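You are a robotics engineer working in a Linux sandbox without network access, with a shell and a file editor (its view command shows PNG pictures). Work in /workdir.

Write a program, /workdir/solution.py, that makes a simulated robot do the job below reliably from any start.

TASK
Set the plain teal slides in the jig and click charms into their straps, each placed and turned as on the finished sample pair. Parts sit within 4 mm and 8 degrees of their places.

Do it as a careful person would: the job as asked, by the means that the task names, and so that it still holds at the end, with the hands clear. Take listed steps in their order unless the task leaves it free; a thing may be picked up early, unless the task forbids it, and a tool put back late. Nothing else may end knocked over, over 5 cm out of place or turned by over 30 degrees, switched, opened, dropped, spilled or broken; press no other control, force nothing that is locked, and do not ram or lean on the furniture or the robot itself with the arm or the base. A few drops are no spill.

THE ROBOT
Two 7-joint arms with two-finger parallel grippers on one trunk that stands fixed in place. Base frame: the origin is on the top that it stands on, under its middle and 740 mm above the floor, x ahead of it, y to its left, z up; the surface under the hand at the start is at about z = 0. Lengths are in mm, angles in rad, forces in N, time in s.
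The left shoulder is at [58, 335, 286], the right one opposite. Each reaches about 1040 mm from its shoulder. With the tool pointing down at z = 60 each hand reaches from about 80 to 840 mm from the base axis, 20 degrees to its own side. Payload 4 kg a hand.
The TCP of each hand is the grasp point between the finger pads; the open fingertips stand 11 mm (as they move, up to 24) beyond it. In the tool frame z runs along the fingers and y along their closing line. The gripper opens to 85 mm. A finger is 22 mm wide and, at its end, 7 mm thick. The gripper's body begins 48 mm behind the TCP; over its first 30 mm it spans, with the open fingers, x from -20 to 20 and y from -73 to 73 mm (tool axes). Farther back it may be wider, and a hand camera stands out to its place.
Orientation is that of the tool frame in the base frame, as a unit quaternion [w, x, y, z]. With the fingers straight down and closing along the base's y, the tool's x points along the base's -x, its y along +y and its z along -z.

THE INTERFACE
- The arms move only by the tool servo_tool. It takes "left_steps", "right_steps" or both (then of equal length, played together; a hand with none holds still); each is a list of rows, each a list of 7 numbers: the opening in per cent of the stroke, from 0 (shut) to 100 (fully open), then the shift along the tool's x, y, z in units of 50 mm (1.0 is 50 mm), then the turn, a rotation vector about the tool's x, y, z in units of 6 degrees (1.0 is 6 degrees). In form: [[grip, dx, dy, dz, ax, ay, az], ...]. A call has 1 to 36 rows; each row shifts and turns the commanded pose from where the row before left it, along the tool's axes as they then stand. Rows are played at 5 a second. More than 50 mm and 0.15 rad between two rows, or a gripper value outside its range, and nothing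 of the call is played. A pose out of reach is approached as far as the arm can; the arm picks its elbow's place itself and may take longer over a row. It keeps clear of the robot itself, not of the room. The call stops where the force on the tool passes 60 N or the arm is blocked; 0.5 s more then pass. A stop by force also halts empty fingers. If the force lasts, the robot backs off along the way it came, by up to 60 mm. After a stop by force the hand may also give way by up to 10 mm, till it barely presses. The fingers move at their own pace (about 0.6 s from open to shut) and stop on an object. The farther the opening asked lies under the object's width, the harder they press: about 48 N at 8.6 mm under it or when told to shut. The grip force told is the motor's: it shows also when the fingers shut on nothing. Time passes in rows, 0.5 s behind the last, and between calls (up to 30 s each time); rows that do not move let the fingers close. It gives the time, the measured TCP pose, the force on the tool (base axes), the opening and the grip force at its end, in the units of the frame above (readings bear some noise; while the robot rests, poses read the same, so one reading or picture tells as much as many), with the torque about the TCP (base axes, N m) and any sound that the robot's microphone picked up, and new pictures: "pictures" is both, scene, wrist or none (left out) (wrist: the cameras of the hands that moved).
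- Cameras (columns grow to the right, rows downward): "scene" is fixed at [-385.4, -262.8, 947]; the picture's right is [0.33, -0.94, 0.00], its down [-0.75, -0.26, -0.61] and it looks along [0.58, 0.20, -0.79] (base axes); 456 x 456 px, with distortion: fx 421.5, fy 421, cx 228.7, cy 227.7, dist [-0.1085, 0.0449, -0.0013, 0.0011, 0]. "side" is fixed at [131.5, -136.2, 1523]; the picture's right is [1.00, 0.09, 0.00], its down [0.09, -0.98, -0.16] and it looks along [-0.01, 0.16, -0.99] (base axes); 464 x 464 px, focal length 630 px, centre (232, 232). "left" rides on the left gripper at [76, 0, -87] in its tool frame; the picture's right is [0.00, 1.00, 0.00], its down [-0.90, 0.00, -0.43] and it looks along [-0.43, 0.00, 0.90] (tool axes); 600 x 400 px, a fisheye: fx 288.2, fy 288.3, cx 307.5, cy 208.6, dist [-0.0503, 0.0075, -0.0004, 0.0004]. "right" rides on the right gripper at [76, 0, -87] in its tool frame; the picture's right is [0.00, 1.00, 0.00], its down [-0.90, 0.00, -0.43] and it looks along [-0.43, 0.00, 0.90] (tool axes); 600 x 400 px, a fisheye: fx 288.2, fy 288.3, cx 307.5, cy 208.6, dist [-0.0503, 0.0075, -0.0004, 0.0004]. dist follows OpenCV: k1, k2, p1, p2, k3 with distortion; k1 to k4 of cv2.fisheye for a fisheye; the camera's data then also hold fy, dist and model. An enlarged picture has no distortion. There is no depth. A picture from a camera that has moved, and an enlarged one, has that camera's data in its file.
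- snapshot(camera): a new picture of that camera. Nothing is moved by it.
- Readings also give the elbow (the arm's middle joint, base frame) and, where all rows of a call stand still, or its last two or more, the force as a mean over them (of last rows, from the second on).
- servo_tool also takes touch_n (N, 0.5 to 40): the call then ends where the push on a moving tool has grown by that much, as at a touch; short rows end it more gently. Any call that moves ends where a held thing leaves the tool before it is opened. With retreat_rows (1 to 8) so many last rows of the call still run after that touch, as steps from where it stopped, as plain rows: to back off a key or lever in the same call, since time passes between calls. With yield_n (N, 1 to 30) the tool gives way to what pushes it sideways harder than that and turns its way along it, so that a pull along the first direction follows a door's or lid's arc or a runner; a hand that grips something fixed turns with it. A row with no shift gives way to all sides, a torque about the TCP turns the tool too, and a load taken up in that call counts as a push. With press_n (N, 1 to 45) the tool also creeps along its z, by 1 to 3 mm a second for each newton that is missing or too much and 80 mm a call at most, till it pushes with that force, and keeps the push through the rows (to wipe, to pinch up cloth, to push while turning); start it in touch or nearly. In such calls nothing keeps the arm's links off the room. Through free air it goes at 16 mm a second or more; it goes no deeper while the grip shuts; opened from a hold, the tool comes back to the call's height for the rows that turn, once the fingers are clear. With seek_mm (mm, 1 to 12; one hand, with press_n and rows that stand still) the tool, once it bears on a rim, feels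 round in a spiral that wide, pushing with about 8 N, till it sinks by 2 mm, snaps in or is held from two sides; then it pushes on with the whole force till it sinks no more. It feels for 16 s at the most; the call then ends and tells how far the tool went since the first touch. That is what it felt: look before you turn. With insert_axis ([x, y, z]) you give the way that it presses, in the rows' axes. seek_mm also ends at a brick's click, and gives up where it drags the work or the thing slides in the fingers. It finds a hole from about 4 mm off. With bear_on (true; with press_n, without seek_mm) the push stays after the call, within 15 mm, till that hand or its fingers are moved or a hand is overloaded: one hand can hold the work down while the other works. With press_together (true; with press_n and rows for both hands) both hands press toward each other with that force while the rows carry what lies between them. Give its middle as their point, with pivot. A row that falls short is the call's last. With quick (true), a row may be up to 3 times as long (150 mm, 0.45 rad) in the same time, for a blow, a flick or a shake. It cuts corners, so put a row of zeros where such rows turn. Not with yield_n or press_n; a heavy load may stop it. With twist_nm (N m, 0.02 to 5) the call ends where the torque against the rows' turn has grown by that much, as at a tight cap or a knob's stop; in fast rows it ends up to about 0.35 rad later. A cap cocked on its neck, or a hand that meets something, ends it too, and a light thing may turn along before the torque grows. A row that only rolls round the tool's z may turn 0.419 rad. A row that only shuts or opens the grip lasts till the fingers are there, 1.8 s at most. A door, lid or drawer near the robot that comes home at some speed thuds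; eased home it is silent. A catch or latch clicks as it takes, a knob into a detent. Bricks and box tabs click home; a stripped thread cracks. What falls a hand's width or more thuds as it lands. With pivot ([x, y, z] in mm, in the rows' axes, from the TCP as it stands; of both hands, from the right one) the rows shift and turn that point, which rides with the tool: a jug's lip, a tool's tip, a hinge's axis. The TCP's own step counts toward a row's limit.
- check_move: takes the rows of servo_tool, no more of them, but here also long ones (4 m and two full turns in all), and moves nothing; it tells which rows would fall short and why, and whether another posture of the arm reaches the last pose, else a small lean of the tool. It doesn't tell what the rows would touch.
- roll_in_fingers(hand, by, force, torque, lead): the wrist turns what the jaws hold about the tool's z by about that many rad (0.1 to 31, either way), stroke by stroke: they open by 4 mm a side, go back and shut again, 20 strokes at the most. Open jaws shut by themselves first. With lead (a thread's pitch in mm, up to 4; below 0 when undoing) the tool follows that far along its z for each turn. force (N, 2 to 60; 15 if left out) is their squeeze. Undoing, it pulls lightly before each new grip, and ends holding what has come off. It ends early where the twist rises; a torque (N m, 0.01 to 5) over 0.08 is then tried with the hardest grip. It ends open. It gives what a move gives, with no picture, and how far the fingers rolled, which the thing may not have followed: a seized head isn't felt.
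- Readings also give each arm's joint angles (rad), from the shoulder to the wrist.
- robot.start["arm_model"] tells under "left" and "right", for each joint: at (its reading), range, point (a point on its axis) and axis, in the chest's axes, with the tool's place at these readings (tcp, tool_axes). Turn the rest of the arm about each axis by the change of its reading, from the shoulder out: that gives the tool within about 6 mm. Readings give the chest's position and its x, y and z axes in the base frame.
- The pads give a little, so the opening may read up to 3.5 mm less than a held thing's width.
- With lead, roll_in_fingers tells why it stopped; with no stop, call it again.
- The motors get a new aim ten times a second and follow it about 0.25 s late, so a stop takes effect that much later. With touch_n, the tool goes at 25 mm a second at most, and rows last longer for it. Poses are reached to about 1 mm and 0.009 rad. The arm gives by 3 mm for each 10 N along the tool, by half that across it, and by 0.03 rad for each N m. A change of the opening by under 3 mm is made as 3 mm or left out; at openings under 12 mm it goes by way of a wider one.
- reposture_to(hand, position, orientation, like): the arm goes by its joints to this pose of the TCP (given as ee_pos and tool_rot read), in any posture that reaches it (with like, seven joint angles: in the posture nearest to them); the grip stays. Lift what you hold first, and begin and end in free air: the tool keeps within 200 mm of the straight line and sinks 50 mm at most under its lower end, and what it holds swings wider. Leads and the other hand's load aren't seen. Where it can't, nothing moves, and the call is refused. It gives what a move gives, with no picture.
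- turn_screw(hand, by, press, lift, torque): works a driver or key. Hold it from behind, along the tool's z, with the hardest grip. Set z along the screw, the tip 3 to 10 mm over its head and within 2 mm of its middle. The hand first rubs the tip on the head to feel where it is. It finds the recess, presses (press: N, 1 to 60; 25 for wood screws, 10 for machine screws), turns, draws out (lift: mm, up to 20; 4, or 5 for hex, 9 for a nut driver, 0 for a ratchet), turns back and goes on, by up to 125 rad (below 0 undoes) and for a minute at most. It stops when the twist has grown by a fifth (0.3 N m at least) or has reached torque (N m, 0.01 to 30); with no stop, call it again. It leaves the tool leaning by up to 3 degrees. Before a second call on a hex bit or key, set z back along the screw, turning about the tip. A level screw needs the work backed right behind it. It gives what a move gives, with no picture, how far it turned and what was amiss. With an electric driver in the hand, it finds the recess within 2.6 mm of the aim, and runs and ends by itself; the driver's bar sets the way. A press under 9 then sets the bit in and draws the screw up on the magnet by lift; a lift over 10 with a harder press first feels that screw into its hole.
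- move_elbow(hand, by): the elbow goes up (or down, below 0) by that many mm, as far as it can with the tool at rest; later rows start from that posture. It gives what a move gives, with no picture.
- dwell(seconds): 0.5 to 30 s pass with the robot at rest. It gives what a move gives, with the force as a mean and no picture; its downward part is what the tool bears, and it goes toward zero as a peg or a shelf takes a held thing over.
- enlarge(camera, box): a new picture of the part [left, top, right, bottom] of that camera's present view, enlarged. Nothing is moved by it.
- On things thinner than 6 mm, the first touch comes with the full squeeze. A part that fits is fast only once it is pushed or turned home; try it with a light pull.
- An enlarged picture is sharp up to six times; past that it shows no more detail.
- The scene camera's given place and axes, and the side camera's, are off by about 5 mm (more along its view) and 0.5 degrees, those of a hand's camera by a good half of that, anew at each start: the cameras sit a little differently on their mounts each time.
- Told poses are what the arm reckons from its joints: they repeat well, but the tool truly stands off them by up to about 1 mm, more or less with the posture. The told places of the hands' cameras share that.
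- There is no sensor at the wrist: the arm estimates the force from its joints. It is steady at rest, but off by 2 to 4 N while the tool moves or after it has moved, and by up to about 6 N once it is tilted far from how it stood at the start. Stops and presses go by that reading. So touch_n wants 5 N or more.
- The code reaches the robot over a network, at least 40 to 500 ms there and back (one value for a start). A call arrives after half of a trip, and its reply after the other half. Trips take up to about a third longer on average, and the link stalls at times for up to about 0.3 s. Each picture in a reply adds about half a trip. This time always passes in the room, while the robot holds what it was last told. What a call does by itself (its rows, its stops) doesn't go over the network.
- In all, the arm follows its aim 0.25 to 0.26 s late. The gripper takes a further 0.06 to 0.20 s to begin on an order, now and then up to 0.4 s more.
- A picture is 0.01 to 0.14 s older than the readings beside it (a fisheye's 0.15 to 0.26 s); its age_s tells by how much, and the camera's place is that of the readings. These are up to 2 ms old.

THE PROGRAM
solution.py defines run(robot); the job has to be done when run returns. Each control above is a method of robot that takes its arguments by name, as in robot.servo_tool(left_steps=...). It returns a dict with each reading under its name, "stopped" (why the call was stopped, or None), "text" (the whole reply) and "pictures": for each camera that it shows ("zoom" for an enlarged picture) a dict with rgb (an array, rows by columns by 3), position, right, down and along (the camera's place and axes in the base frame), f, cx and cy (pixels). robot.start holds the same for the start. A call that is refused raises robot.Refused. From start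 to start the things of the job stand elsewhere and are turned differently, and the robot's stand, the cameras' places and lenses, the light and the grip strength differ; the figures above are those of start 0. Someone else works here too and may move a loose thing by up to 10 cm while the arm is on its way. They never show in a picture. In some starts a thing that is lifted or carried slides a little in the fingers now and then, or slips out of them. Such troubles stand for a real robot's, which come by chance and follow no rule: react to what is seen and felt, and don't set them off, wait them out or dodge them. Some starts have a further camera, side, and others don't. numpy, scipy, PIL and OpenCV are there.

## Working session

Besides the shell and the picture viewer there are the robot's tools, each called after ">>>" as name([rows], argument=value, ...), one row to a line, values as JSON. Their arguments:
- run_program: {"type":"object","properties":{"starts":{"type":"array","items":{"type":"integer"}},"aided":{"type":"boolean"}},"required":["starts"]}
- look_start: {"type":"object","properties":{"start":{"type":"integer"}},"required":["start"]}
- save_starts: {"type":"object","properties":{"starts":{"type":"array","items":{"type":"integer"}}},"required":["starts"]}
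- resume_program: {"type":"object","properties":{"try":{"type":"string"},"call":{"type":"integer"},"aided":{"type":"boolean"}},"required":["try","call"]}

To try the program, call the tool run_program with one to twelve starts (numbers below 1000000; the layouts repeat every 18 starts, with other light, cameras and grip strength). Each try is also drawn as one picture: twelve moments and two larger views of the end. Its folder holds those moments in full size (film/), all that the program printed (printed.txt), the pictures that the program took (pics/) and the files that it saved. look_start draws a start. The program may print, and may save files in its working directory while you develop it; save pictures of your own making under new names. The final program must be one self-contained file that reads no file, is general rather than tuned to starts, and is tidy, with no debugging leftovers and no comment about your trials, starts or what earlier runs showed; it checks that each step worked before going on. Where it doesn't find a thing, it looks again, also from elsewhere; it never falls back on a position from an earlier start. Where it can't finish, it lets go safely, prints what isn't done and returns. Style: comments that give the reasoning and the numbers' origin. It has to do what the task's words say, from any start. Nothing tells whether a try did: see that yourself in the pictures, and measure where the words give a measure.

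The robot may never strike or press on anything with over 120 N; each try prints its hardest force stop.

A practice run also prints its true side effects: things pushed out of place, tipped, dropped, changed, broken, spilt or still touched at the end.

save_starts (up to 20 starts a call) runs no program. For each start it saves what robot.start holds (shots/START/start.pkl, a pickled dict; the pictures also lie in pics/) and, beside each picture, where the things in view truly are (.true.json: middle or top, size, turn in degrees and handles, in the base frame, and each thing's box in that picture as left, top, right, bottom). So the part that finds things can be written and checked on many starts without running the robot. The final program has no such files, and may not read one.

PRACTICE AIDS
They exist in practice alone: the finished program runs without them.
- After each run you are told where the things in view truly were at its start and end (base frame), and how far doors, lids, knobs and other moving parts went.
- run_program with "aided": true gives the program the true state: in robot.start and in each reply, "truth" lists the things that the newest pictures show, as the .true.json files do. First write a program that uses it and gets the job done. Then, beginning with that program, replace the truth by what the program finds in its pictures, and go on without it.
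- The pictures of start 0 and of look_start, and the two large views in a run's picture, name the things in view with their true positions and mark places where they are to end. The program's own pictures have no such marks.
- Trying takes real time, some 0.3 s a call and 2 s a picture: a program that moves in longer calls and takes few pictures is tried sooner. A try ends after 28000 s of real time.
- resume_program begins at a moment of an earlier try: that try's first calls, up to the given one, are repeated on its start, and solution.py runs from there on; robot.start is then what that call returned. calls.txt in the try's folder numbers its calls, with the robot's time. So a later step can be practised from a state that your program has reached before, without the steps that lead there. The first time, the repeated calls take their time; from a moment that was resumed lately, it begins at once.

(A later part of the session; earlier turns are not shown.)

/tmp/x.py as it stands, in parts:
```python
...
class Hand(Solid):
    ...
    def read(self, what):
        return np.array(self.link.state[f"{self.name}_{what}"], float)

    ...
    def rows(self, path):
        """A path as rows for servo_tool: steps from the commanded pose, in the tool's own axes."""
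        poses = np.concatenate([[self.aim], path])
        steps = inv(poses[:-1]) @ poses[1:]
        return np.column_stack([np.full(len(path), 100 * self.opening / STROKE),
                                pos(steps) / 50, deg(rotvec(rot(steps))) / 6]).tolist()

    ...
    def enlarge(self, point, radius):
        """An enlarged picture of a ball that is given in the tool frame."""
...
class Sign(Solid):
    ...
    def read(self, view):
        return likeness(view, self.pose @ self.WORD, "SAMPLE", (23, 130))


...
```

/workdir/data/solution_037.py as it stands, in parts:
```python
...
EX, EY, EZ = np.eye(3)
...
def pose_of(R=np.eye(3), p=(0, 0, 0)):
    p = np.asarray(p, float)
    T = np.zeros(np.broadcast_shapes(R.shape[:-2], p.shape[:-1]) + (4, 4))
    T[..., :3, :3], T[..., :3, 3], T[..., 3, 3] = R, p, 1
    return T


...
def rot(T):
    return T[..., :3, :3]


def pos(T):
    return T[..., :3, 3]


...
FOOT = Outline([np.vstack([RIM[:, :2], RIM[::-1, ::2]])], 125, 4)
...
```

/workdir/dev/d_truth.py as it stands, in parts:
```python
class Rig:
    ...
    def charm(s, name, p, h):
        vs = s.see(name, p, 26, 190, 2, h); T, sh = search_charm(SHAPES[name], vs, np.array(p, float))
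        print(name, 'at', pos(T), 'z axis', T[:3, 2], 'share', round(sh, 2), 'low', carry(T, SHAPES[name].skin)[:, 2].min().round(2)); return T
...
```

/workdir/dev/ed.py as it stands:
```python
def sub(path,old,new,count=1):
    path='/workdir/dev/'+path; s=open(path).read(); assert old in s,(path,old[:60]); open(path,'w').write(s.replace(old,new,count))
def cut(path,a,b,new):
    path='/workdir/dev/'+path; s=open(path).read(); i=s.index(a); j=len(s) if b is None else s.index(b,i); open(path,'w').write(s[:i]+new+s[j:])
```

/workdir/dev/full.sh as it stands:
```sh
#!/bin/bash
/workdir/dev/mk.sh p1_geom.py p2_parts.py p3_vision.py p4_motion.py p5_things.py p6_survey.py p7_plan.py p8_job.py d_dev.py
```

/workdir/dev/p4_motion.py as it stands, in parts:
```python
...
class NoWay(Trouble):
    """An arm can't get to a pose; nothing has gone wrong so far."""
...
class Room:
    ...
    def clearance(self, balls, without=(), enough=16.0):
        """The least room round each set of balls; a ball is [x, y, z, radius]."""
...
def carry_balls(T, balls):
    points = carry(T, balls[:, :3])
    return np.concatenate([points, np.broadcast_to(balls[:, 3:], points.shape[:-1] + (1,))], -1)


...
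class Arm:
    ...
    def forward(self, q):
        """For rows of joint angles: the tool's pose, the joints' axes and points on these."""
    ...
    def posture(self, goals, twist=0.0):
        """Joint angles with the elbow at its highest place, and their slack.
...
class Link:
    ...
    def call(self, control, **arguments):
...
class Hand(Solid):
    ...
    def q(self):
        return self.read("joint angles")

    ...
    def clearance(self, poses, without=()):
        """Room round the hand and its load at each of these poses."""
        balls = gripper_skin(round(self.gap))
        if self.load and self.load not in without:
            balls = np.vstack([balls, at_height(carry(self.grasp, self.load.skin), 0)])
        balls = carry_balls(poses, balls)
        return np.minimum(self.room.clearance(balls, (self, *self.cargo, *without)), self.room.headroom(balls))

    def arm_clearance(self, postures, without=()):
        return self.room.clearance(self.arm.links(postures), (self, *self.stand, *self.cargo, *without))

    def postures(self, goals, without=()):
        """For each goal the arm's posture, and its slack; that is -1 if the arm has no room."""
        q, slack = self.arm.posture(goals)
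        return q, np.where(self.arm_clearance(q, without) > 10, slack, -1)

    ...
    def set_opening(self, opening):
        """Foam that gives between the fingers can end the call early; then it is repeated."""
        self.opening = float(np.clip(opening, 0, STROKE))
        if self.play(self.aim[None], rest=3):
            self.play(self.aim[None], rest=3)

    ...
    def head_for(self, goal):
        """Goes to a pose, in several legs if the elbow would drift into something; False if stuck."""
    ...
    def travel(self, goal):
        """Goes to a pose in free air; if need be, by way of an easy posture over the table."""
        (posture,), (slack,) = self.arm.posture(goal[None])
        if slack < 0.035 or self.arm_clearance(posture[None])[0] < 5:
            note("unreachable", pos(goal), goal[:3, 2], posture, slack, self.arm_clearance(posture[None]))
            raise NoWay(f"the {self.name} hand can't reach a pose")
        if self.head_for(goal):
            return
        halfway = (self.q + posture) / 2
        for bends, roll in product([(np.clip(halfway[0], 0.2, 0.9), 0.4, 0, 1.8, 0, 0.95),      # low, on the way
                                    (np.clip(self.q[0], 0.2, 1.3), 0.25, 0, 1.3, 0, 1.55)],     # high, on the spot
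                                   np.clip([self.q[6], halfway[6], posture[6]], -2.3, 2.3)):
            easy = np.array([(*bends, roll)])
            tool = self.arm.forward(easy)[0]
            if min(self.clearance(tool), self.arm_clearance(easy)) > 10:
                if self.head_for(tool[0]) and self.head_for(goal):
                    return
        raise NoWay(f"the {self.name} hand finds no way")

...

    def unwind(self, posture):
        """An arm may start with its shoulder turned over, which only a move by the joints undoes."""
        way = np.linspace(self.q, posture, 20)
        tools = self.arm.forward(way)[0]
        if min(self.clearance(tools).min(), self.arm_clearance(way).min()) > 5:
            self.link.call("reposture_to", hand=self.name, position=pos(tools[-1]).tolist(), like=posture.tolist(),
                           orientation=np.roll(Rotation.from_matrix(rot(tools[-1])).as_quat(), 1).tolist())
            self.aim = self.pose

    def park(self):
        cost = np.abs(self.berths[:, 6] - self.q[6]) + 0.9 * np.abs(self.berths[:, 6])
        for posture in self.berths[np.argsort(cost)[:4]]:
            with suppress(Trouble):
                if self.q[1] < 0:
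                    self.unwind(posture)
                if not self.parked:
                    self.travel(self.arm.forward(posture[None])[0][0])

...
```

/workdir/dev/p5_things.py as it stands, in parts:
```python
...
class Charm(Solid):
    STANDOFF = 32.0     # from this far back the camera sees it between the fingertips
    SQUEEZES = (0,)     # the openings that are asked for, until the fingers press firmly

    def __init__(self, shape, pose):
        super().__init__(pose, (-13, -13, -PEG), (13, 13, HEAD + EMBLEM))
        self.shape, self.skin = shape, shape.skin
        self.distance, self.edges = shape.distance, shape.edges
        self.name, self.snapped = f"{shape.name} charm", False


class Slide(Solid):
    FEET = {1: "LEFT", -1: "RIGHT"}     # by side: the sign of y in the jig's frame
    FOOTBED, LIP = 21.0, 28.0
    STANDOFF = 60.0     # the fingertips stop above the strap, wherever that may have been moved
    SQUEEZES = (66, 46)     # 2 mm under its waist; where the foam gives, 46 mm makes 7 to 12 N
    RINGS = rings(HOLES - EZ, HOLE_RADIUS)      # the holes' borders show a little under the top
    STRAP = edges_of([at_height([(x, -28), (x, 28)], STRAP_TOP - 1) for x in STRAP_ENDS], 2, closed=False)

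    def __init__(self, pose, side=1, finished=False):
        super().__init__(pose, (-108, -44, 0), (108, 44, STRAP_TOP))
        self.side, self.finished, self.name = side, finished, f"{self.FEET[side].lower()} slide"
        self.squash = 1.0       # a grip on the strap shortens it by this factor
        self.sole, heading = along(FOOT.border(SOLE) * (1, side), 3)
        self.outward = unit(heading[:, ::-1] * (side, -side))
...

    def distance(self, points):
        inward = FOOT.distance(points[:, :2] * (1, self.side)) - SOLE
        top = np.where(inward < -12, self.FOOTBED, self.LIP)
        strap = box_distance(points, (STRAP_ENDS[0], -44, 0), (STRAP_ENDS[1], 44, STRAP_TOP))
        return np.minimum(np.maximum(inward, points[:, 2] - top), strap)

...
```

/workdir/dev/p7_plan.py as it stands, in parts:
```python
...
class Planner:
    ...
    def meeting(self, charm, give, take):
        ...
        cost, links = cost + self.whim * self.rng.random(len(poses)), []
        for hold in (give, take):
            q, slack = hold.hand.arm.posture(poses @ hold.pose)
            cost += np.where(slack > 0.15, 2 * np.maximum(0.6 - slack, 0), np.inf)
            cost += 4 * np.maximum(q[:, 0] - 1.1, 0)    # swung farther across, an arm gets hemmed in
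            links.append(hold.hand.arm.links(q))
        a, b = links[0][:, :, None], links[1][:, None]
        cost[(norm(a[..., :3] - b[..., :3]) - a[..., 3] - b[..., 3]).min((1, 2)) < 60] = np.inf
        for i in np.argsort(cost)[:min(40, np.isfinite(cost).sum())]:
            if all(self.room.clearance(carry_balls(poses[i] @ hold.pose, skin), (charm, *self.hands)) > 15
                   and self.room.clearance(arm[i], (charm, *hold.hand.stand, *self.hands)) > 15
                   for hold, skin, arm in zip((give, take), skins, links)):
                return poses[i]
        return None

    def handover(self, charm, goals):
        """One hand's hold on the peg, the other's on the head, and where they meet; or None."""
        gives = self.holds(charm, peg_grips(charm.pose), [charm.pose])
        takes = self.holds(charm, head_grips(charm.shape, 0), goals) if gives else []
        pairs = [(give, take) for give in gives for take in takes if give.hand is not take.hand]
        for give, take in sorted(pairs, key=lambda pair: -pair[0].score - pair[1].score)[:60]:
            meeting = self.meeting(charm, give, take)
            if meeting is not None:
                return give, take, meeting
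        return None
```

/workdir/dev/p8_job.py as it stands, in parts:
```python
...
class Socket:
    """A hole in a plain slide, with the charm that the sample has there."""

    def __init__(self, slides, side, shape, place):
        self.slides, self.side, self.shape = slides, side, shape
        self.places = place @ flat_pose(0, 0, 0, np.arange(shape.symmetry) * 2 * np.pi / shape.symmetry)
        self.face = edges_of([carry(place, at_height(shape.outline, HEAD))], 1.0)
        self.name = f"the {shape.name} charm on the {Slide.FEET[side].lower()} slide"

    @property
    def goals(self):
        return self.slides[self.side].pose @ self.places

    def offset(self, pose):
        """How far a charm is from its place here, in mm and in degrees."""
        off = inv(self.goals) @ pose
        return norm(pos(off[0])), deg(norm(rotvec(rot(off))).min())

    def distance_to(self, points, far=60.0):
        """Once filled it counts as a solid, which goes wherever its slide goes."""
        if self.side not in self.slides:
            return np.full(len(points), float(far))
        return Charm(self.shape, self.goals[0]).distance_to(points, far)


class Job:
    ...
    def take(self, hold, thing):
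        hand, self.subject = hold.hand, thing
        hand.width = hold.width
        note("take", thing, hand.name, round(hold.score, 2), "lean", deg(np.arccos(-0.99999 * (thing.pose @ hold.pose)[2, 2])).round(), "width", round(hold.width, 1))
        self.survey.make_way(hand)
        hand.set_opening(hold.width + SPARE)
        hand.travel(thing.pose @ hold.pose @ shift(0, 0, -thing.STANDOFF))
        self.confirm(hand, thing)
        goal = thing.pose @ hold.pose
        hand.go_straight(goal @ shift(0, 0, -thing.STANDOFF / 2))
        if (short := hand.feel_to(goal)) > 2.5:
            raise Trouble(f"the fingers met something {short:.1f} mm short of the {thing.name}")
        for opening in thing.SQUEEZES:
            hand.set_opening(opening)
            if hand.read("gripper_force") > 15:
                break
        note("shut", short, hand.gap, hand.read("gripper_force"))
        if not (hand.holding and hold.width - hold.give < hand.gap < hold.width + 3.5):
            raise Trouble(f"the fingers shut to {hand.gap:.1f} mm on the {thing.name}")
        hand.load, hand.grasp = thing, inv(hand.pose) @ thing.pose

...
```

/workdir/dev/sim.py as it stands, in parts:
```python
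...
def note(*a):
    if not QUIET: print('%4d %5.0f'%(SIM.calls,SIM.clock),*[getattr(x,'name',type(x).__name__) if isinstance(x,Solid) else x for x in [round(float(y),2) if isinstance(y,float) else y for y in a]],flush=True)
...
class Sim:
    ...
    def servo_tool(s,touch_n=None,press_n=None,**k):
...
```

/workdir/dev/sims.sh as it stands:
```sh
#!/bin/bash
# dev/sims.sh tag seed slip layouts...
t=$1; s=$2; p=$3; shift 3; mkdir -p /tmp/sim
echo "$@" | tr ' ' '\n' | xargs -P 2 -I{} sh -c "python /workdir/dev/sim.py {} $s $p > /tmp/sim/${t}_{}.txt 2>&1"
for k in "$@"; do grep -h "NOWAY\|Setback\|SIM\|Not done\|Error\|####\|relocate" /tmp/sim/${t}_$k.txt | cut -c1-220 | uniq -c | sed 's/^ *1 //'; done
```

```bash
cd /workdir; cat > /tmp/sq.py <<'EOF'
import glob,re
for f in sorted(glob.glob('/workdir/runs/0[2-4]*_start*/printed.txt')):
    L=open(f).read().split('\n'); out=[]
    for i,l in enumerate(L):
        if re.search(r' take \w+ slide',l):
            for j in range(i+1,min(i+9,len(L))):
                if ' take ' in L[j]: break
                m=re.search(r' shut (\S+) (\S+) (\S+)',L[j])
                if m:
                    slip=''
                    for k in range(j+1,min(j+6,len(L))):
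                        if 'seat short' in L[k] or 'misfit' in L[k]: break
                        if 'slipped' in L[k]: slip='!%d'%(int(L[k-1].split()[0])-int(L[j].split()[0])) if L[k-1].split()[0].isdigit() else '!'; break
                    out.append(f'{float(m[2]):.0f}/{float(m[3]):.0f}{slip}'); break
    if out: print(f.split('/')[3],' '.join(out))
EOF
python /tmp/sq.py; grep -n "NOWAY" /tmp/sim/m1_14.txt | cut -c1-200
```

```text
027_start0 48/8 48/8 48/8 48/9 48/7 48/7 49/8 49/8 48/8 48/8 48/9 48/8 48/8 48/9 48/8 48/8 48/7 48/8
027_start14 48/9 48/10 48/9 48/10 48/9 48/10 48/10 48/10 46/14 48/10 48/11 48/10 48/10 48/9 48/10 47/12 48/8 49/10 48/10 48/10 48/12 48/11 48/8 49/9
027_start3 48/8 48/8 48/9 48/9 48/8 48/7 48/8 48/8 48/8 48/7 49/8 48/8 48/8 48/8 48/8 48/8 48/7 48/8 48/8 48/8 48/8 48/8 48/8 48/8
027_start9 48/8 47/7 48/8 48/8 48/9 48/8 48/7 48/7 48/7 48/7 48/8 48/7 48/8 48/8 48/9 48/7 48/7 48/7
028_start0 49/12 49/11 49/12 49/13
028_start14 48/12 48/11 48/10 48/10 48/12
028_start9 48/10 48/13
029_start1 50/14 51/16
029_start10 46/0 49/14 48/14
029_start3 50/14 48/12
029_start4 49/12 49/14 49/12
029_start6 49/10 50/14 67/36 67/36 67/36 67/36 67/36 67/36 67/36 67/36
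029_start8 48/10 48/10 48/13
030_start19 49/11 50/14 67/37
030_start25 49/11 49/12
030_start27 49/11 49/11 68/44 68/44
030_start29 48/10 47/12 48/8 67/48 67/48 68/48
030_start31 48/9 48/12 48/10 48/9 67/40!1 67/41
030_start32 49/12 50/19 67/34
030_start33 48/9 48/10
030_start34 48/10 48/10
030_start35 48/10 48/11
031_start27 50/18 51/23
031_start29 49/24!1 47/17 48/18 67/48
031_start31 49/18 50/25 50/25 49/16 67/41
031_start36 50/24 51/17 67/38
031_start38 52/14 51/15
031_start39 52/15 48/13
031_start40 51/17 50/22 48/10 67/41
031_start41 51/28 50/23 67/37
031_start42 51/22 51/20
031_start44 51/15 51/18 67/38
031_start46 52/18 51/17
031_start48 49/15 49/13 49/14
033_start50 50/23 53/16 52/19
033_start51 51/18 51/15 50/16 68/38 68/38 67/38
033_start52 49/17 48/8 49/20
033_start53 51/18!3 51/14 51/26 49/18 67/38
033_start54 47/20 47/21!1 48/11 49/27 48/10 50/30
033_start55 50/20 50/22 51/25 50/22 68/43
033_start56 50/24 51/16 51/20 50/26
033_start57 49/16 49/15 49/19 49/19
033_start58 50/12 50/12 50/16 50/18 67/43
033_start61 50/21 51/21 67/40
033_start63 49/16 50/20 49/12 67/44
033_start64 50/18 51/18 67/37
036_start65 48/11 48/11 50/18 49/24 48/20 48/7 47/8 48/8 56/44 52/30 51/27 48/5!1 46/10 49/11 48/11 49/14 51/28 49/9 48/8 48/12 48/8 48/8!1 48/8!3 48/9
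036_start66 49/21 49/15 48/17!3 47/8 48/17 48/10 49/21 49/21 49/23 49/8 48/19
036_start67 50/22 50/17 48/12 49/9 49/20!3 48/19 68/45!1 66/45 67/45
036_start68 52/18 53/16 53/16 53/16 49/9 51/18 50/9 49/9 49/10 50/10 49/11 49/9 49/10 49/9 49/10 50/9 50/11 68/32
036_start69 50/21 50/22 49/12 48/12 53/36 49/10 49/9 48/10 48/10 48/10 49/9 49/10 48/10 49/10 48/12 48/4 48/5 46/10 47/15 48/9 44/31
036_start70 49/22 49/16 50/14 48/9 44/31 48/8 42/21!1 48/8 48/8 48/8 43/26 48/8 48/9 48/4 48/8 48/8
036_start71 50/16 50/14 51/21 49/11 50/17 49/11 49/11 49/10 49/10 49/10 49/10 48/10 49/11 49/11 50/13 49/11 49/11 49/11 49/10 49/11 49/10 49/10 50/12 52/22 49/10
036_start72 50/16 50/18 50/16!3 50/19 49/8 48/9 52/17 52/21 52/17 48/9
036_start75 52/24 52/15 51/24 48/8!6 51/24 52/28 47/11 47/10 48/8 48/9 48/9 47/12!1 48/10!3
036_start76 51/17 50/19 50/17 51/15
039_start102 49/18 50/20 50/20
041_start112 50/24 48/11 49/16 49/17
041_start113 48/13 48/16 48/16 49/18
041_start114 50/17 51/20
041_start115 49/17 49/26!1 49/22 48/25
041_start116 50/14 50/14 51/18
041_start117 50/17 50/19
041_start118 50/14 50/15
041_start119 50/21 50/23 49/17
041_start120 48/17 50/27
041_start121 50/21 49/21
041_start122 48/18!1 49/26 49/24!1 48/23!1 48/21!1 50/29!1 50/27!1 50/29!1 49/29 49/25 49/21 50/26
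041_start138 51/16 51/18
82:NOWAY right q [-0.06  0.45 -0.13  2.23  0.23  0.15  0.67] to [-0.42  0.92  0.    2.23  1.75 -1.18  0.  ] [ 476. -305.   90.] [ 434. -187.  108.] clear [16. 16.] [16.   18.79]
93:NOWAY right q [-0.39  0.37 -0.05  2.45  1.55 -0.79 -0.08] to [ 0.    0.25  0.    0.6  -0.    1.8   0.  ] [ 440. -229.  180.] [ 546. -329.  628.] clear [16. 16.] [16.  17.1]
102:NOWAY right q [-0.39  0.37 -0.05  2.45  1.55 -0.79 -0.08] to [ 0.2   0.4   0.    1.8  -0.    0.95 -0.08] [ 440. -229.  180.] [ 467. -246.  179.] clear [16. 16.] [16.   17.09]
111:NOWAY right q [-0.39  0.37 -0.05  2.45  1.55 -0.79 -0.08] to [ 0.2   0.4   0.    1.8  -0.    0.95 -0.04] [ 440. -229.  180.] [ 467. -246.  179.] clear [16. 16.] [16.   17.09]
120:NOWAY right q [-0.39  0.37 -0.05  2.45  1.55 -0.79 -0.08] to [ 0.2   0.4   0.    1.8  -0.    0.95  0.  ] [ 440. -229.  180.] [ 467. -246.  179.] clear [16. 16.] [16.   17.09]
129:NOWAY right q [-0.39  0.37 -0.05  2.45  1.55 -0.79 -0.08] to [ 0.2   0.25  0.    1.3  -0.    1.55 -0.08] [ 440. -229.  180.] [ 482. -243.  391.] clear [16. 16.] [16.   17.09]
138:NOWAY right q [-0.39  0.37 -0.05  2.45  1.55 -0.79 -0.08] to [ 0.2   0.25  0.    1.3  -0.    1.55 -0.04] [ 440. -229.  180.] [ 482. -243.  391.] clear [16. 16.] [16.   17.09]
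147:NOWAY right q [-0.39  0.37 -0.05  2.45  1.55 -0.79 -0.08] to [ 0.2   0.25  0.    1.3  -0.    1.55  0.  ] [ 440. -229.  180.] [ 482. -243.  391.] clear [16. 16.] [16.   17.09]
156:NOWAY right q [-0.39  0.37 -0.05  2.45  1.55 -0.79 -0.08] to [ 0.    0.25  0.    0.6  -0.    1.8  -0.5 ] [ 440. -229.  180.] [ 546. -329.  628.] clear [16. 16.] [16.  17.1]
165:NOWAY right q [-0.39  0.37 -0.05  2.45  1.55 -0.79 -0.08] to [ 0.2   0.4   0.    1.8  -0.    0.95 -0.08] [ 440. -229.  180.] [ 467. -246.  179.] clear [16. 16.] [16.   17.09]
174:NOWAY right q [-0.39  0.37 -0.05  2.45  1.55 -0.79 -0.08] to [ 0.2   0.4   0.    1.8  -0.    0.95 -0.29] [ 440. -229.  180.] [ 467. -246.  179.] clear [16. 16.] [16.   17.09]
183:NOWAY right q [-0.39  0.37 -0.05  2.45  1.55 -0.79 -0.08] to [ 0.2   0.4   0.    1.8  -0.    0.95 -0.5 ] [ 440. -229.  180.] [ 467. -246.  179.] clear [16. 16.] [16.   17.09]
192:NOWAY right q [-0.39  0.37 -0.05  2.45  1.55 -0.79 -0.08] to [ 0.2   0.25  0.    1.3  -0.    1.55 -0.08] [ 440. -229.  180.] [ 482. -243.  391.] clear [16. 16.] [16.   17.09]
201:NOWAY right q [-0.39  0.37 -0.05  2.45  1.55 -0.79 -0.08] to [ 0.    0.25  0.    0.6  -0.    1.8   0.  ] [ 440. -229.  180.] [ 546. -329.  628.] clear [16. 16.] [16.  17.1]
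```

```bash
cd /workdir; cat > solution.py <<'EOF'
import numpy as np
def run(robot):
    def go(rows, **k):
        r = robot.servo_tool(right_steps=rows, **k)
        print(rows[-1], len(rows), r['stopped'], r['right_finger_gap'], r['right_gripper_force'], r['right_force'], r['right_ee_pos'], [(t['centre'], t.get('tilt')) for t in r.get('truth', []) if 'plain teal right' in t['name']])
        return r
    def z(): robot.enlarge(camera='right', box=[150, 130, 460, 400])
    z()
    for o in (66, 46, 46, 46):
        go([[o / .85, 0, 0, 0, 0, 0, 0]] * 4, pictures='wrist')
    z()
    for i in range(6):
        go([[46 / .85, 0, 0, -0.1, 0, 0, 0], [46 / .85, 0, 0, 0, 0, 0, 0]], pictures='wrist')
        if i % 2: z()
    raise RuntimeError('probe')
EOF
```

```text
(no output)
```

>>> resume_program(try="041_start122", call=111, aided=true)

```text
start 122: the program crashed; ended at 154 s after 15 calls; force stops 0; side effects: charm right is still touched; picture: runs/042_start122/film.png
truly, at the start (base frame, mm): plain teal left-foot slide middle [258.0, 350.0, 30.0], turned 45.0 degrees; plain teal right-foot slide middle [249.0, 135.0, 30.0], turned -82.0 degrees; star charm middle [123.0, -259.0, 9.0], turned -46.0 degrees; heart charm middle [504.0, -257.0, 8.0], turned -115.0 degrees; fish charm middle [395.0, -189.0, 7.0], turned 159.0 degrees; flower charm middle [69.0, -64.0, 9.0], turned 20.0 degrees; flower charm middle [193.0, -360.0, 9.0], turned 5.0 degrees; star charm middle [380.0, -357.0, 9.0], turned 162.0 degrees; heart charm middle [124.0, -119.0, 11.0], turned -119.0 degrees; fish charm middle [315.0, -194.0, 9.0], turned -27.0 degrees; finished left-foot sample middle [575.0, -2.0, 38.0], turned -90.0 degrees; finished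 right-foot sample middle [575.0, -108.0, 38.0], turned -90.0 degrees; leaf charm middle [365.0, -235.0, 15.0], turned -75.0 degrees; cloud charm middle [415.0, -286.0, 15.0], turned -150.0 degrees; left-foot massage sole middle [315.0, -545.0, 15.0], turned -92.0 degrees; charm rack middle [315.0, -260.0, 7.0], turned -90.0 degrees
truly, at the end (base frame, mm): plain teal left-foot slide middle [258.0, 350.0, 30.0], turned 45.0 degrees; plain teal right-foot slide middle [249.0, 137.0, 59.0], turned -82.0 degrees; star charm middle [123.0, -259.0, 9.0], turned -46.0 degrees; heart charm middle [504.0, -257.0, 8.0], turned -115.0 degrees; fish charm middle [395.0, -189.0, 7.0], turned 159.0 degrees; flower charm middle [69.0, -64.0, 9.0], turned 20.0 degrees; flower charm middle [193.0, -360.0, 9.0], turned 5.0 degrees; star charm middle [380.0, -357.0, 9.0], turned 162.0 degrees; heart charm middle [124.0, -119.0, 11.0], turned -119.0 degrees; fish charm middle [315.0, -194.0, 9.0], turned -27.0 degrees; finished left-foot sample middle [575.0, -2.0, 38.0], turned -90.0 degrees; leaf charm middle [365.0, -235.0, 15.0], turned -75.0 degrees; finished right-foot sample middle [575.0, -108.0, 38.0], turned -90.0 degrees; charm rack middle [315.0, -260.0, 7.0], turned -90.0 degrees
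[77.64705882352942, 0, 0, 0, 0, 0, 0] 4 None 65.3 2.1 [1.7, -1.1, 3.2] [282.0, 140.4, 59.7] [([250.0, 136.0, 30.0], 0)]
[54.11764705882353, 0, 0, 0, 0, 0, 0] 4 None 48.0 22.6 [2.3, -2.1, 7.2] [282.2, 140.2, 61.6] [([250.0, 136.0, 30.0], 0)]
[54.11764705882353, 0, 0, 0, 0, 0, 0] 4 None 48.8 21.8 [-1.1, -3.4, 1.9] [282.2, 139.6, 59.4] [([250.0, 136.0, 30.0], 0)]
[54.11764705882353, 0, 0, 0, 0, 0, 0] 4 None 48.0 9.4 [-1.7, -3.6, 4.5] [282.2, 139.7, 59.5] [([250.0, 136.0, 30.0], 0)]
[54.11764705882353, 0, 0, 0, 0, 0, 0] 2 None 48.0 8.5 [0.6, -2.0, 0.7] [282.2, 139.9, 63.1] [([250.0, 137.0, 34.0], 0)]
[54.11764705882353, 0, 0, 0, 0, 0, 0] 2 None 48.0 8.0 [-1.7, -0.6, -0.1] [281.3, 140.5, 69.0] [([249.0, 137.0, 40.0], 0)]
[54.11764705882353, 0, 0, 0, 0, 0, 0] 2 None 48.0 8.2 [-1.0, -1.5, 0.1] [281.3, 140.3, 73.9] [([249.0, 137.0, 45.0], 0)]
[54.11764705882353, 0, 0, 0, 0, 0, 0] 2 None 48.0 8.3 [-0.7, -1.6, 0.6] [281.1, 140.2, 78.8] [([249.0, 137.0, 49.0], 0)]
[54.11764705882353, 0, 0, 0, 0, 0, 0] 2 None 48.0 8.4 [0.5, -1.3, -0.6] [281.1, 139.9, 83.4] [([249.0, 136.0, 54.0], 0)]
[54.11764705882353, 0, 0, 0, 0, 0, 0] 2 None 48.0 8.6 [0.7, 0.1, 0.7] [281.5, 140.2, 88.5] [([249.0, 137.0, 59.0], 0)]
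Traceback (most recent call last):
  File "solution.py", line 15, in run
    raise RuntimeError('probe')
RuntimeError: probe
```

```bash
cd /workdir; cat > solution.py <<'EOF'
import numpy as np
def run(robot):
    def go(o, dz=0, n=4, rest=0, **k):
        r = robot.servo_tool(right_steps=[[o / .85, 0, 0, dz / 50, 0, 0, 0]] * n + [[o / .85, 0, 0, 0, 0, 0, 0]] * rest, **k)
        print('%.0f/%.0f%s' % (r['right_finger_gap'], r['right_gripper_force'], '*' if r['stopped'] else ''), end=' ')
        return r
    z0 = robot.start['right_ee_pos'][2]
    for i in range(18):
        mode = i % 3
        print('\nmode', mode, end=': ')
        for o in ((66, 46) if mode < 2 else (46,)):
            r = go(o)
            if r['stopped']: r = go(o)
        if mode:
            for _ in range(6):
                if r['right_gripper_force'] < 13 and not r['stopped']: break
                r = go(46)
        print('| lift', end=' ')
        r = go(46, -10, 3, 1)
        r = go(46)
        print('HELD' if r['right_gripper_force'] > 3 else 'LOST', end=' | ')
        if r['right_gripper_force'] <= 3: r = go(85)
        r = go(46 if r['right_gripper_force'] > 3 else 85, (r['right_ee_pos'][2] - z0) / 6, 6, 1)
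        go(85, n=6)
    raise RuntimeError('probe')
EOF
```

```text
(no output)
```

>>> resume_program(try="041_start122", call=111)

```text
start 122: the program crashed; ended at 366 s after 126 calls; force stops 0; side effects: none; picture: runs/043_start122/film.png
truly, at the start (base frame, mm): plain teal left-foot slide middle [258.0, 350.0, 30.0], turned 45.0 degrees; plain teal right-foot slide middle [249.0, 135.0, 30.0], turned -82.0 degrees; star charm middle [123.0, -259.0, 9.0], turned -46.0 degrees; heart charm middle [504.0, -257.0, 8.0], turned -115.0 degrees; fish charm middle [395.0, -189.0, 7.0], turned 159.0 degrees; flower charm middle [69.0, -64.0, 9.0], turned 20.0 degrees; flower charm middle [193.0, -360.0, 9.0], turned 5.0 degrees; star charm middle [380.0, -357.0, 9.0], turned 162.0 degrees; heart charm middle [124.0, -119.0, 11.0], turned -119.0 degrees; fish charm middle [315.0, -194.0, 9.0], turned -27.0 degrees; finished left-foot sample middle [575.0, -2.0, 38.0], turned -90.0 degrees; finished right-foot sample middle [575.0, -108.0, 38.0], turned -90.0 degrees; leaf charm middle [365.0, -235.0, 15.0], turned -75.0 degrees; cloud charm middle [415.0, -286.0, 15.0], turned -150.0 degrees; left-foot massage sole middle [315.0, -545.0, 15.0], turned -92.0 degrees; charm rack middle [315.0, -260.0, 7.0], turned -90.0 degrees
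truly, at the end (base frame, mm): plain teal left-foot slide middle [258.0, 350.0, 30.0], turned 45.0 degrees; plain teal right-foot slide middle [252.0, 145.0, 30.0], turned -82.0 degrees; star charm middle [123.0, -259.0, 9.0], turned -46.0 degrees; heart charm middle [504.0, -257.0, 8.0], turned -115.0 degrees; fish charm middle [395.0, -189.0, 7.0], turned 159.0 degrees; flower charm middle [69.0, -64.0, 9.0], turned 20.0 degrees; flower charm middle [193.0, -360.0, 9.0], turned 5.0 degrees; star charm middle [380.0, -357.0, 9.0], turned 162.0 degrees; heart charm middle [124.0, -119.0, 11.0], turned -119.0 degrees; fish charm middle [315.0, -194.0, 9.0], turned -27.0 degrees; finished left-foot sample middle [575.0, -2.0, 38.0], turned -90.0 degrees; leaf charm middle [365.0, -235.0, 15.0], turned -75.0 degrees; finished right-foot sample middle [575.0, -108.0, 38.0], turned -90.0 degrees; charm rack middle [315.0, -260.0, 7.0], turned -90.0 degrees

mode 0: 67/5* 67/1* 48/18 | lift 46/0* 46/0 LOST | 85/0 85/0 85/0 
mode 1: 66/2 48/19 48/17 48/8 | lift 48/9 48/8 HELD | 48/9 85/0 
mode 2: 47/5* 48/10 | lift 48/8 48/9 HELD | 48/9 85/0 
mode 0: 68/8* 66/1 47/5 | lift 48/8 48/8 HELD | 48/9 85/0 
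mode 1: 67/1* 67/0 48/23 48/8 | lift 48/9 48/8 HELD | 48/9 85/0 
mode 2: 48/9 | lift 48/9 48/8 HELD | 48/10 85/0 
mode 0: 68/7* 66/1 49/21 | lift 48/9 48/9 HELD | 48/10 85/0 
mode 1: 68/7* 66/1 48/18 48/14 48/10 | lift 48/9 48/9 HELD | 48/11 85/0 
mode 2: 48/6 | lift 48/9 48/9 HELD | 48/13 85/0 
mode 0: 68/7* 66/1 48/10 | lift 48/10 48/9 HELD | 48/11 85/0 
mode 1: 67/5* 66/1 49/23 47/14 48/15 47/12 | lift 48/8 48/9 HELD | 48/10 85/0 
mode 2: 48/10 | lift 48/9 48/9 HELD | 48/11 85/0 
mode 0: 67/1* 67/1 49/23 | lift 48/9 48/9 HELD | 48/11 85/0 
mode 1: 68/7* 66/1 49/28 48/10 | lift 48/9 48/9 HELD | 48/12 85/0 
mode 2: 48/9 | lift 48/8 48/9 HELD | 48/12 85/0 
mode 0: 65/2 49/24 | lift 48/2* 46/0 LOST | 85/0 85/0 85/0 
mode 1: 66/2 48/22 52/25* 50/13 48/10 | lift 48/9 48/9 HELD | 48/8 85/0 
mode 2: 48/10 | lift 48/10 48/9 HELD | 48/10 85/0 Traceback (most recent call last):
  File "<frozen runpy>", line 203, in _run_module_as_main
  File "<frozen runpy>", line 88, in _run_code
  File "solution.py", line 25, in run
    raise RuntimeError('probe')
RuntimeError: probe
```

```bash
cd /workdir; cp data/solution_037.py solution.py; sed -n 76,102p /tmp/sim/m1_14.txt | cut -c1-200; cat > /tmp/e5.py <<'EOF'
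exec(open('/workdir/dev/ed.py').read())
sub('p5_things.py','''    SQUEEZES = (0,)     # the openings that are asked for, until the fingers press firmly
''','''    squeezes = (0,)     # the openings that are asked for, until the fingers press firmly
''')
sub('p5_things.py','''    SQUEEZES = (66, 46)     # 2 mm under its waist; where the foam gives, 46 mm makes 7 to 12 N
''','''    SQUASHED = 46.0     # at this opening the foam presses back with 7 to 12 N
''')
sub('p5_things.py','''    def distance(self, points):
        inward = FOOT''','''    @property
    def squeezes(self):
        """More charms make it stiff; then 2 mm under the width of its waist are enough."""
        return (66, self.SQUASHED) if len(self.riders) > 2 else (self.SQUASHED,)

    def distance(self, points):
        inward = FOOT''')
sub('p8_job.py','''        for opening in thing.SQUEEZES:
            hand.set_opening(opening)
            if hand.read("gripper_force") > 15:
                break
''','''        for opening in thing.squeezes:
            hand.set_opening(opening)
            if hand.read("gripper_force") > 15:
                break
        for _ in range(5):      # the grip is not safe as long as the foam is still giving
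            if hand.opening == Slide.SQUASHED and hand.read("gripper_force") > 13:
                hand.set_opening(hand.opening)
''')
cut('p7_plan.py','''        for i in np.argsort(cost)[:min(40''','''    def handover(''','''        standoff = pose_of(p=np.outer((0, 1), -charm.STANDOFF * EZ))
        for pose in poses[np.argsort(cost)[:min(40, np.isfinite(cost).sum())]]:
            if all(self.room.clearance(carry_balls(pose @ hold.pose, skin), (charm, *self.hands)) > 15
                   and hold.hand.postures(pose @ hold.pose @ standoff, (charm, *self.hands))[1].min() > 0.08
                   for hold, skin in zip((give, take), skins)):
                return pose
        return None

''')
cut('p4_motion.py','''        halfway = (self.q + posture) / 2
''','''    @property
    def parked''','''        halfway, stuck = (self.q + posture) / 2, True
        bends = [(np.clip(halfway[0], 0.2, 0.9), 0.4, 0, 1.8, 0, 0.95),     # low, on the way
                 (np.clip(self.q[0], 0.2, 1.3), 0.25, 0, 1.3, 0, 1.55)]     # high, on the spot
        rolls = np.clip([self.q[6], halfway[6], posture[6]], -2.3, 2.3)
        easy = np.array([(*bend, roll) for bend in bends for roll in rolls])
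        tools = self.arm.forward(easy)[0]
        clear = np.minimum(self.clearance(tools), self.arm_clearance(easy)) > 10
        for tool in tools[clear]:
            if self.head_for(tool):
                stuck = False
                if self.head_for(goal):
                    return
        if not (stuck and any(map(self.unwind, easy[clear])) and self.head_for(goal)):
            raise NoWay(f"the {self.name} hand finds no way")

''')
cut('p4_motion.py','''    def unwind(self, posture):''','''    def park(self):''','''    def unwind(self, posture):
        """A move by the joints, if its way is clear.  It frees an arm that rows can't."""
        way = np.linspace(self.q, posture, 20)
        tools = self.arm.forward(way)[0]
        if min(self.clearance(tools).min(), self.arm_clearance(way).min()) < 5:
            return False
        note("unwind", self.name, self.q, posture)
        self.link.call("reposture_to", hand=self.name, position=pos(tools[-1]).tolist(), like=posture.tolist(),
                       orientation=np.roll(Rotation.from_matrix(rot(tools[-1])).as_quat(), 1).tolist())
        self.aim = self.pose
        return True

''')
sub('p4_motion.py','''                if self.q[1] < 0:
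''','''                if self.q[1] < 0:   # an arm may start with its shoulder turned over
''')
EOF
python /tmp/e5.py; grep -n "SQUEEZES" dev/*.py; MAXFAIL=60 MIX=1 dev/sims.sh m1 1 0 14; cat /tmp/sim/mix3.out | cut -c1-200 | grep -v "plan: relocate\|NOWAY" | grep -v "^####"
```

```text
 319   623 press 20 [ 0. -0. -3.] [0. 0. 0.] 0
 320   625 press 28 [ 0. -0. -3.] [0. 0. 0.] 1
 321   627 ===== the fish charm on the right slide
 321   627 plan: handover to right slide
 321   627 take fish charm right 0.22 lean 44.0 width 6.0
 329   644 shut 0.0 6.0 48.0
NOWAY right q [-0.06  0.45 -0.13  2.23  0.23  0.15  0.67] to [-0.42  0.92  0.    2.23  1.75 -1.18  0.  ] [ 476. -305.   90.] [ 434. -187.  108.] clear [16. 16.] [16.   18.79]
     2 11 108 [ 0.05  0.44 -0.02  2.45  0.29 -0.26  0.69] limit
     4 12 130 [-0.28  0.37 -0.34  2.48  0.37 -0.27  0.72] limit
     6 12 130 [-0.85  0.76 -0.9   2.19  0.43 -0.07  1.04] ((np.float64(118.0), 'Rod', array([0., 0., 0.])), array([-23.16]))
     8 15 180 [-1.11  0.63 -1.22  2.44  0.13 -0.09  1.24] ((np.float64(112.0), 'Rod', array([0., 0., 0.])), array([-35.31]))
     8 15 180 [-0.99  0.73 -1.09  2.15  0.04  0.09  1.39] ((np.float64(114.0), 'Rod', array([0., 0., 0.])), array([-35.42]))
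     5 19 260 [-0.28  0.08 -0.37  2.03  0.03  0.66  0.87] limit
     13 19 260 [-1.11  0.63 -1.08  2.12 -0.85  0.57  2.22] ((np.float64(116.0), 'Rod', array([0., 0., 0.])), array([-7.56]))
     6 23 340 [-0.3   0.06 -0.36  1.8   0.    0.97  0.89] limit
 338   658 take fish charm left 1.96 lean 68.0 width 14.2
 344   670 shut 0.0 14.2 48.0
NOWAY right q [-0.39  0.37 -0.05  2.45  1.55 -0.79 -0.08] to [ 0.    0.25  0.    0.6  -0.    1.8   0.  ] [ 440. -229.  180.] [ 546. -329.  628.] clear [16. 16.] [16.  17.1]
     1 18 628 [-0.32  0.24 -0.06  2.48  1.44 -0.67 -0.09] limit
     1 18 628 [-0.32  0.24 -0.06  2.48  1.44 -0.67 -0.09] limit
     3 20 628 [-0.35  0.05 -0.08  2.37  1.82 -0.7  -0.58] limit
     3 22 628 [-0.39  0.03 -0.05  2.25  2.01 -0.92 -0.77] limit
     3 26 628 [-0.39  0.04 -0.05  2.25  2.   -0.92 -0.75] limit
     3 22 684 [-0.48  0.04 -0.    2.45  1.86 -0.79 -0.42] limit
     3 23 684 [-0.52  0.07  0.02  2.37  1.99 -0.95 -0.5 ] limit
     3 25 684 [-0.53  0.07  0.03  2.33  2.04 -1.01 -0.55] limit
NOWAY right q [-0.39  0.37 -0.05  2.45  1.55 -0.79 -0.08] to [ 0.2   0.4   0.    1.8  -0.    0.95 -0.08] [ 440. -229.  180.] [ 467. -246.  179.] clear [16. 16.] [16.   17.09]
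 154   316 plan: relocate
NOWAY right q [-0.06  0.45 -0.13  2.23  0.23  0.15  0.67] to [-0.42  0.92  0.    2.23  1.75 -1.18  0.  ] [ 476. -305.   90.] [ 434. -187.  108.] clear [16. 16.] [16.   18.79]
NOWAY right q [-0.39  0.37 -0.05  2.45  1.55 -0.79 -0.08] to [ 0.    0.25  0.    0.6  -0.    1.8   0.  ] [ 440. -229.  180.] [ 546. -329.  628.] clear [16. 16.] [16.  17.1]
NOWAY right q [-0.39  0.37 -0.05  2.45  1.55 -0.79 -0.08] to [ 0.2   0.4   0.    1.8  -0.    0.95 -0.08] [ 440. -229.  180.] [ 467. -246.  179.] clear [16. 16.] [16.  17.1]
NOWAY right q [-0.39  0.37 -0.05  2.45  1.55 -0.79 -0.08] to [ 0.2   0.4   0.    1.8  -0.    0.95 -0.04] [ 440. -229.  180.] [ 467. -246.  179.] clear [16. 16.] [16.  17.1]
NOWAY right q [-0.39  0.37 -0.05  2.45  1.55 -0.79 -0.08] to [ 0.2   0.4   0.    1.8  -0.    0.95  0.  ] [ 440. -229.  180.] [ 467. -246.  179.] clear [16. 16.] [16.  17.1]
NOWAY right q [-0.39  0.37 -0.05  2.45  1.55 -0.79 -0.08] to [ 0.2   0.25  0.    1.3  -0.    1.55 -0.08] [ 440. -229.  180.] [ 482. -243.  391.] clear [16. 16.] [16.   17.09]
NOWAY right q [-0.39  0.37 -0.05  2.45  1.55 -0.79 -0.08] to [ 0.2   0.25  0.    1.3  -0.    1.55 -0.04] [ 440. -229.  180.] [ 482. -243.  391.] clear [16. 16.] [16.   17.09]
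NOWAY right q [-0.39  0.37 -0.05  2.45  1.55 -0.79 -0.08] to [ 0.2   0.25  0.    1.3  -0.    1.55  0.  ] [ 440. -229.  180.] [ 482. -243.  391.] clear [16. 16.] [16.   17.09]
#### layout 14 seed 1: clock 745 calls 387 cpu 29 {'check': 29, 'servo': 630, 'elbow': 38, 'reposture': 16, 'look': 32}
SIM unreachable left [361.78 441.7  151.9 ] [ 0.05 -0.71 -0.71] [-0.86  0.64  0.    1.87 -0.54  1.3  -1.95] [0.64] [-4.36] [np.True_, np.False_]
Setback: the left hand can't reach a pose.
SIM unreachable left [428.03 371.99 135.54] [ 0.26 -0.89 -0.38] [-0.83  0.89  0.    1.93 -0.94  1.36  2.1 ] [0.6] [-6.8] [np.True_, np.False_]
Setback: the left hand can't reach a pose.
SIM unreachable right [ 438.22 -281.7   101.9 ] [-0.05  0.71 -0.71] [-0.41  0.73  0.    1.93 -0.8   1.08 -2.12] [0.6] [0.78] [np.False_, np.True_]
Setback: the right hand can't reach a pose.
Setback: the left hand finds no way.
```

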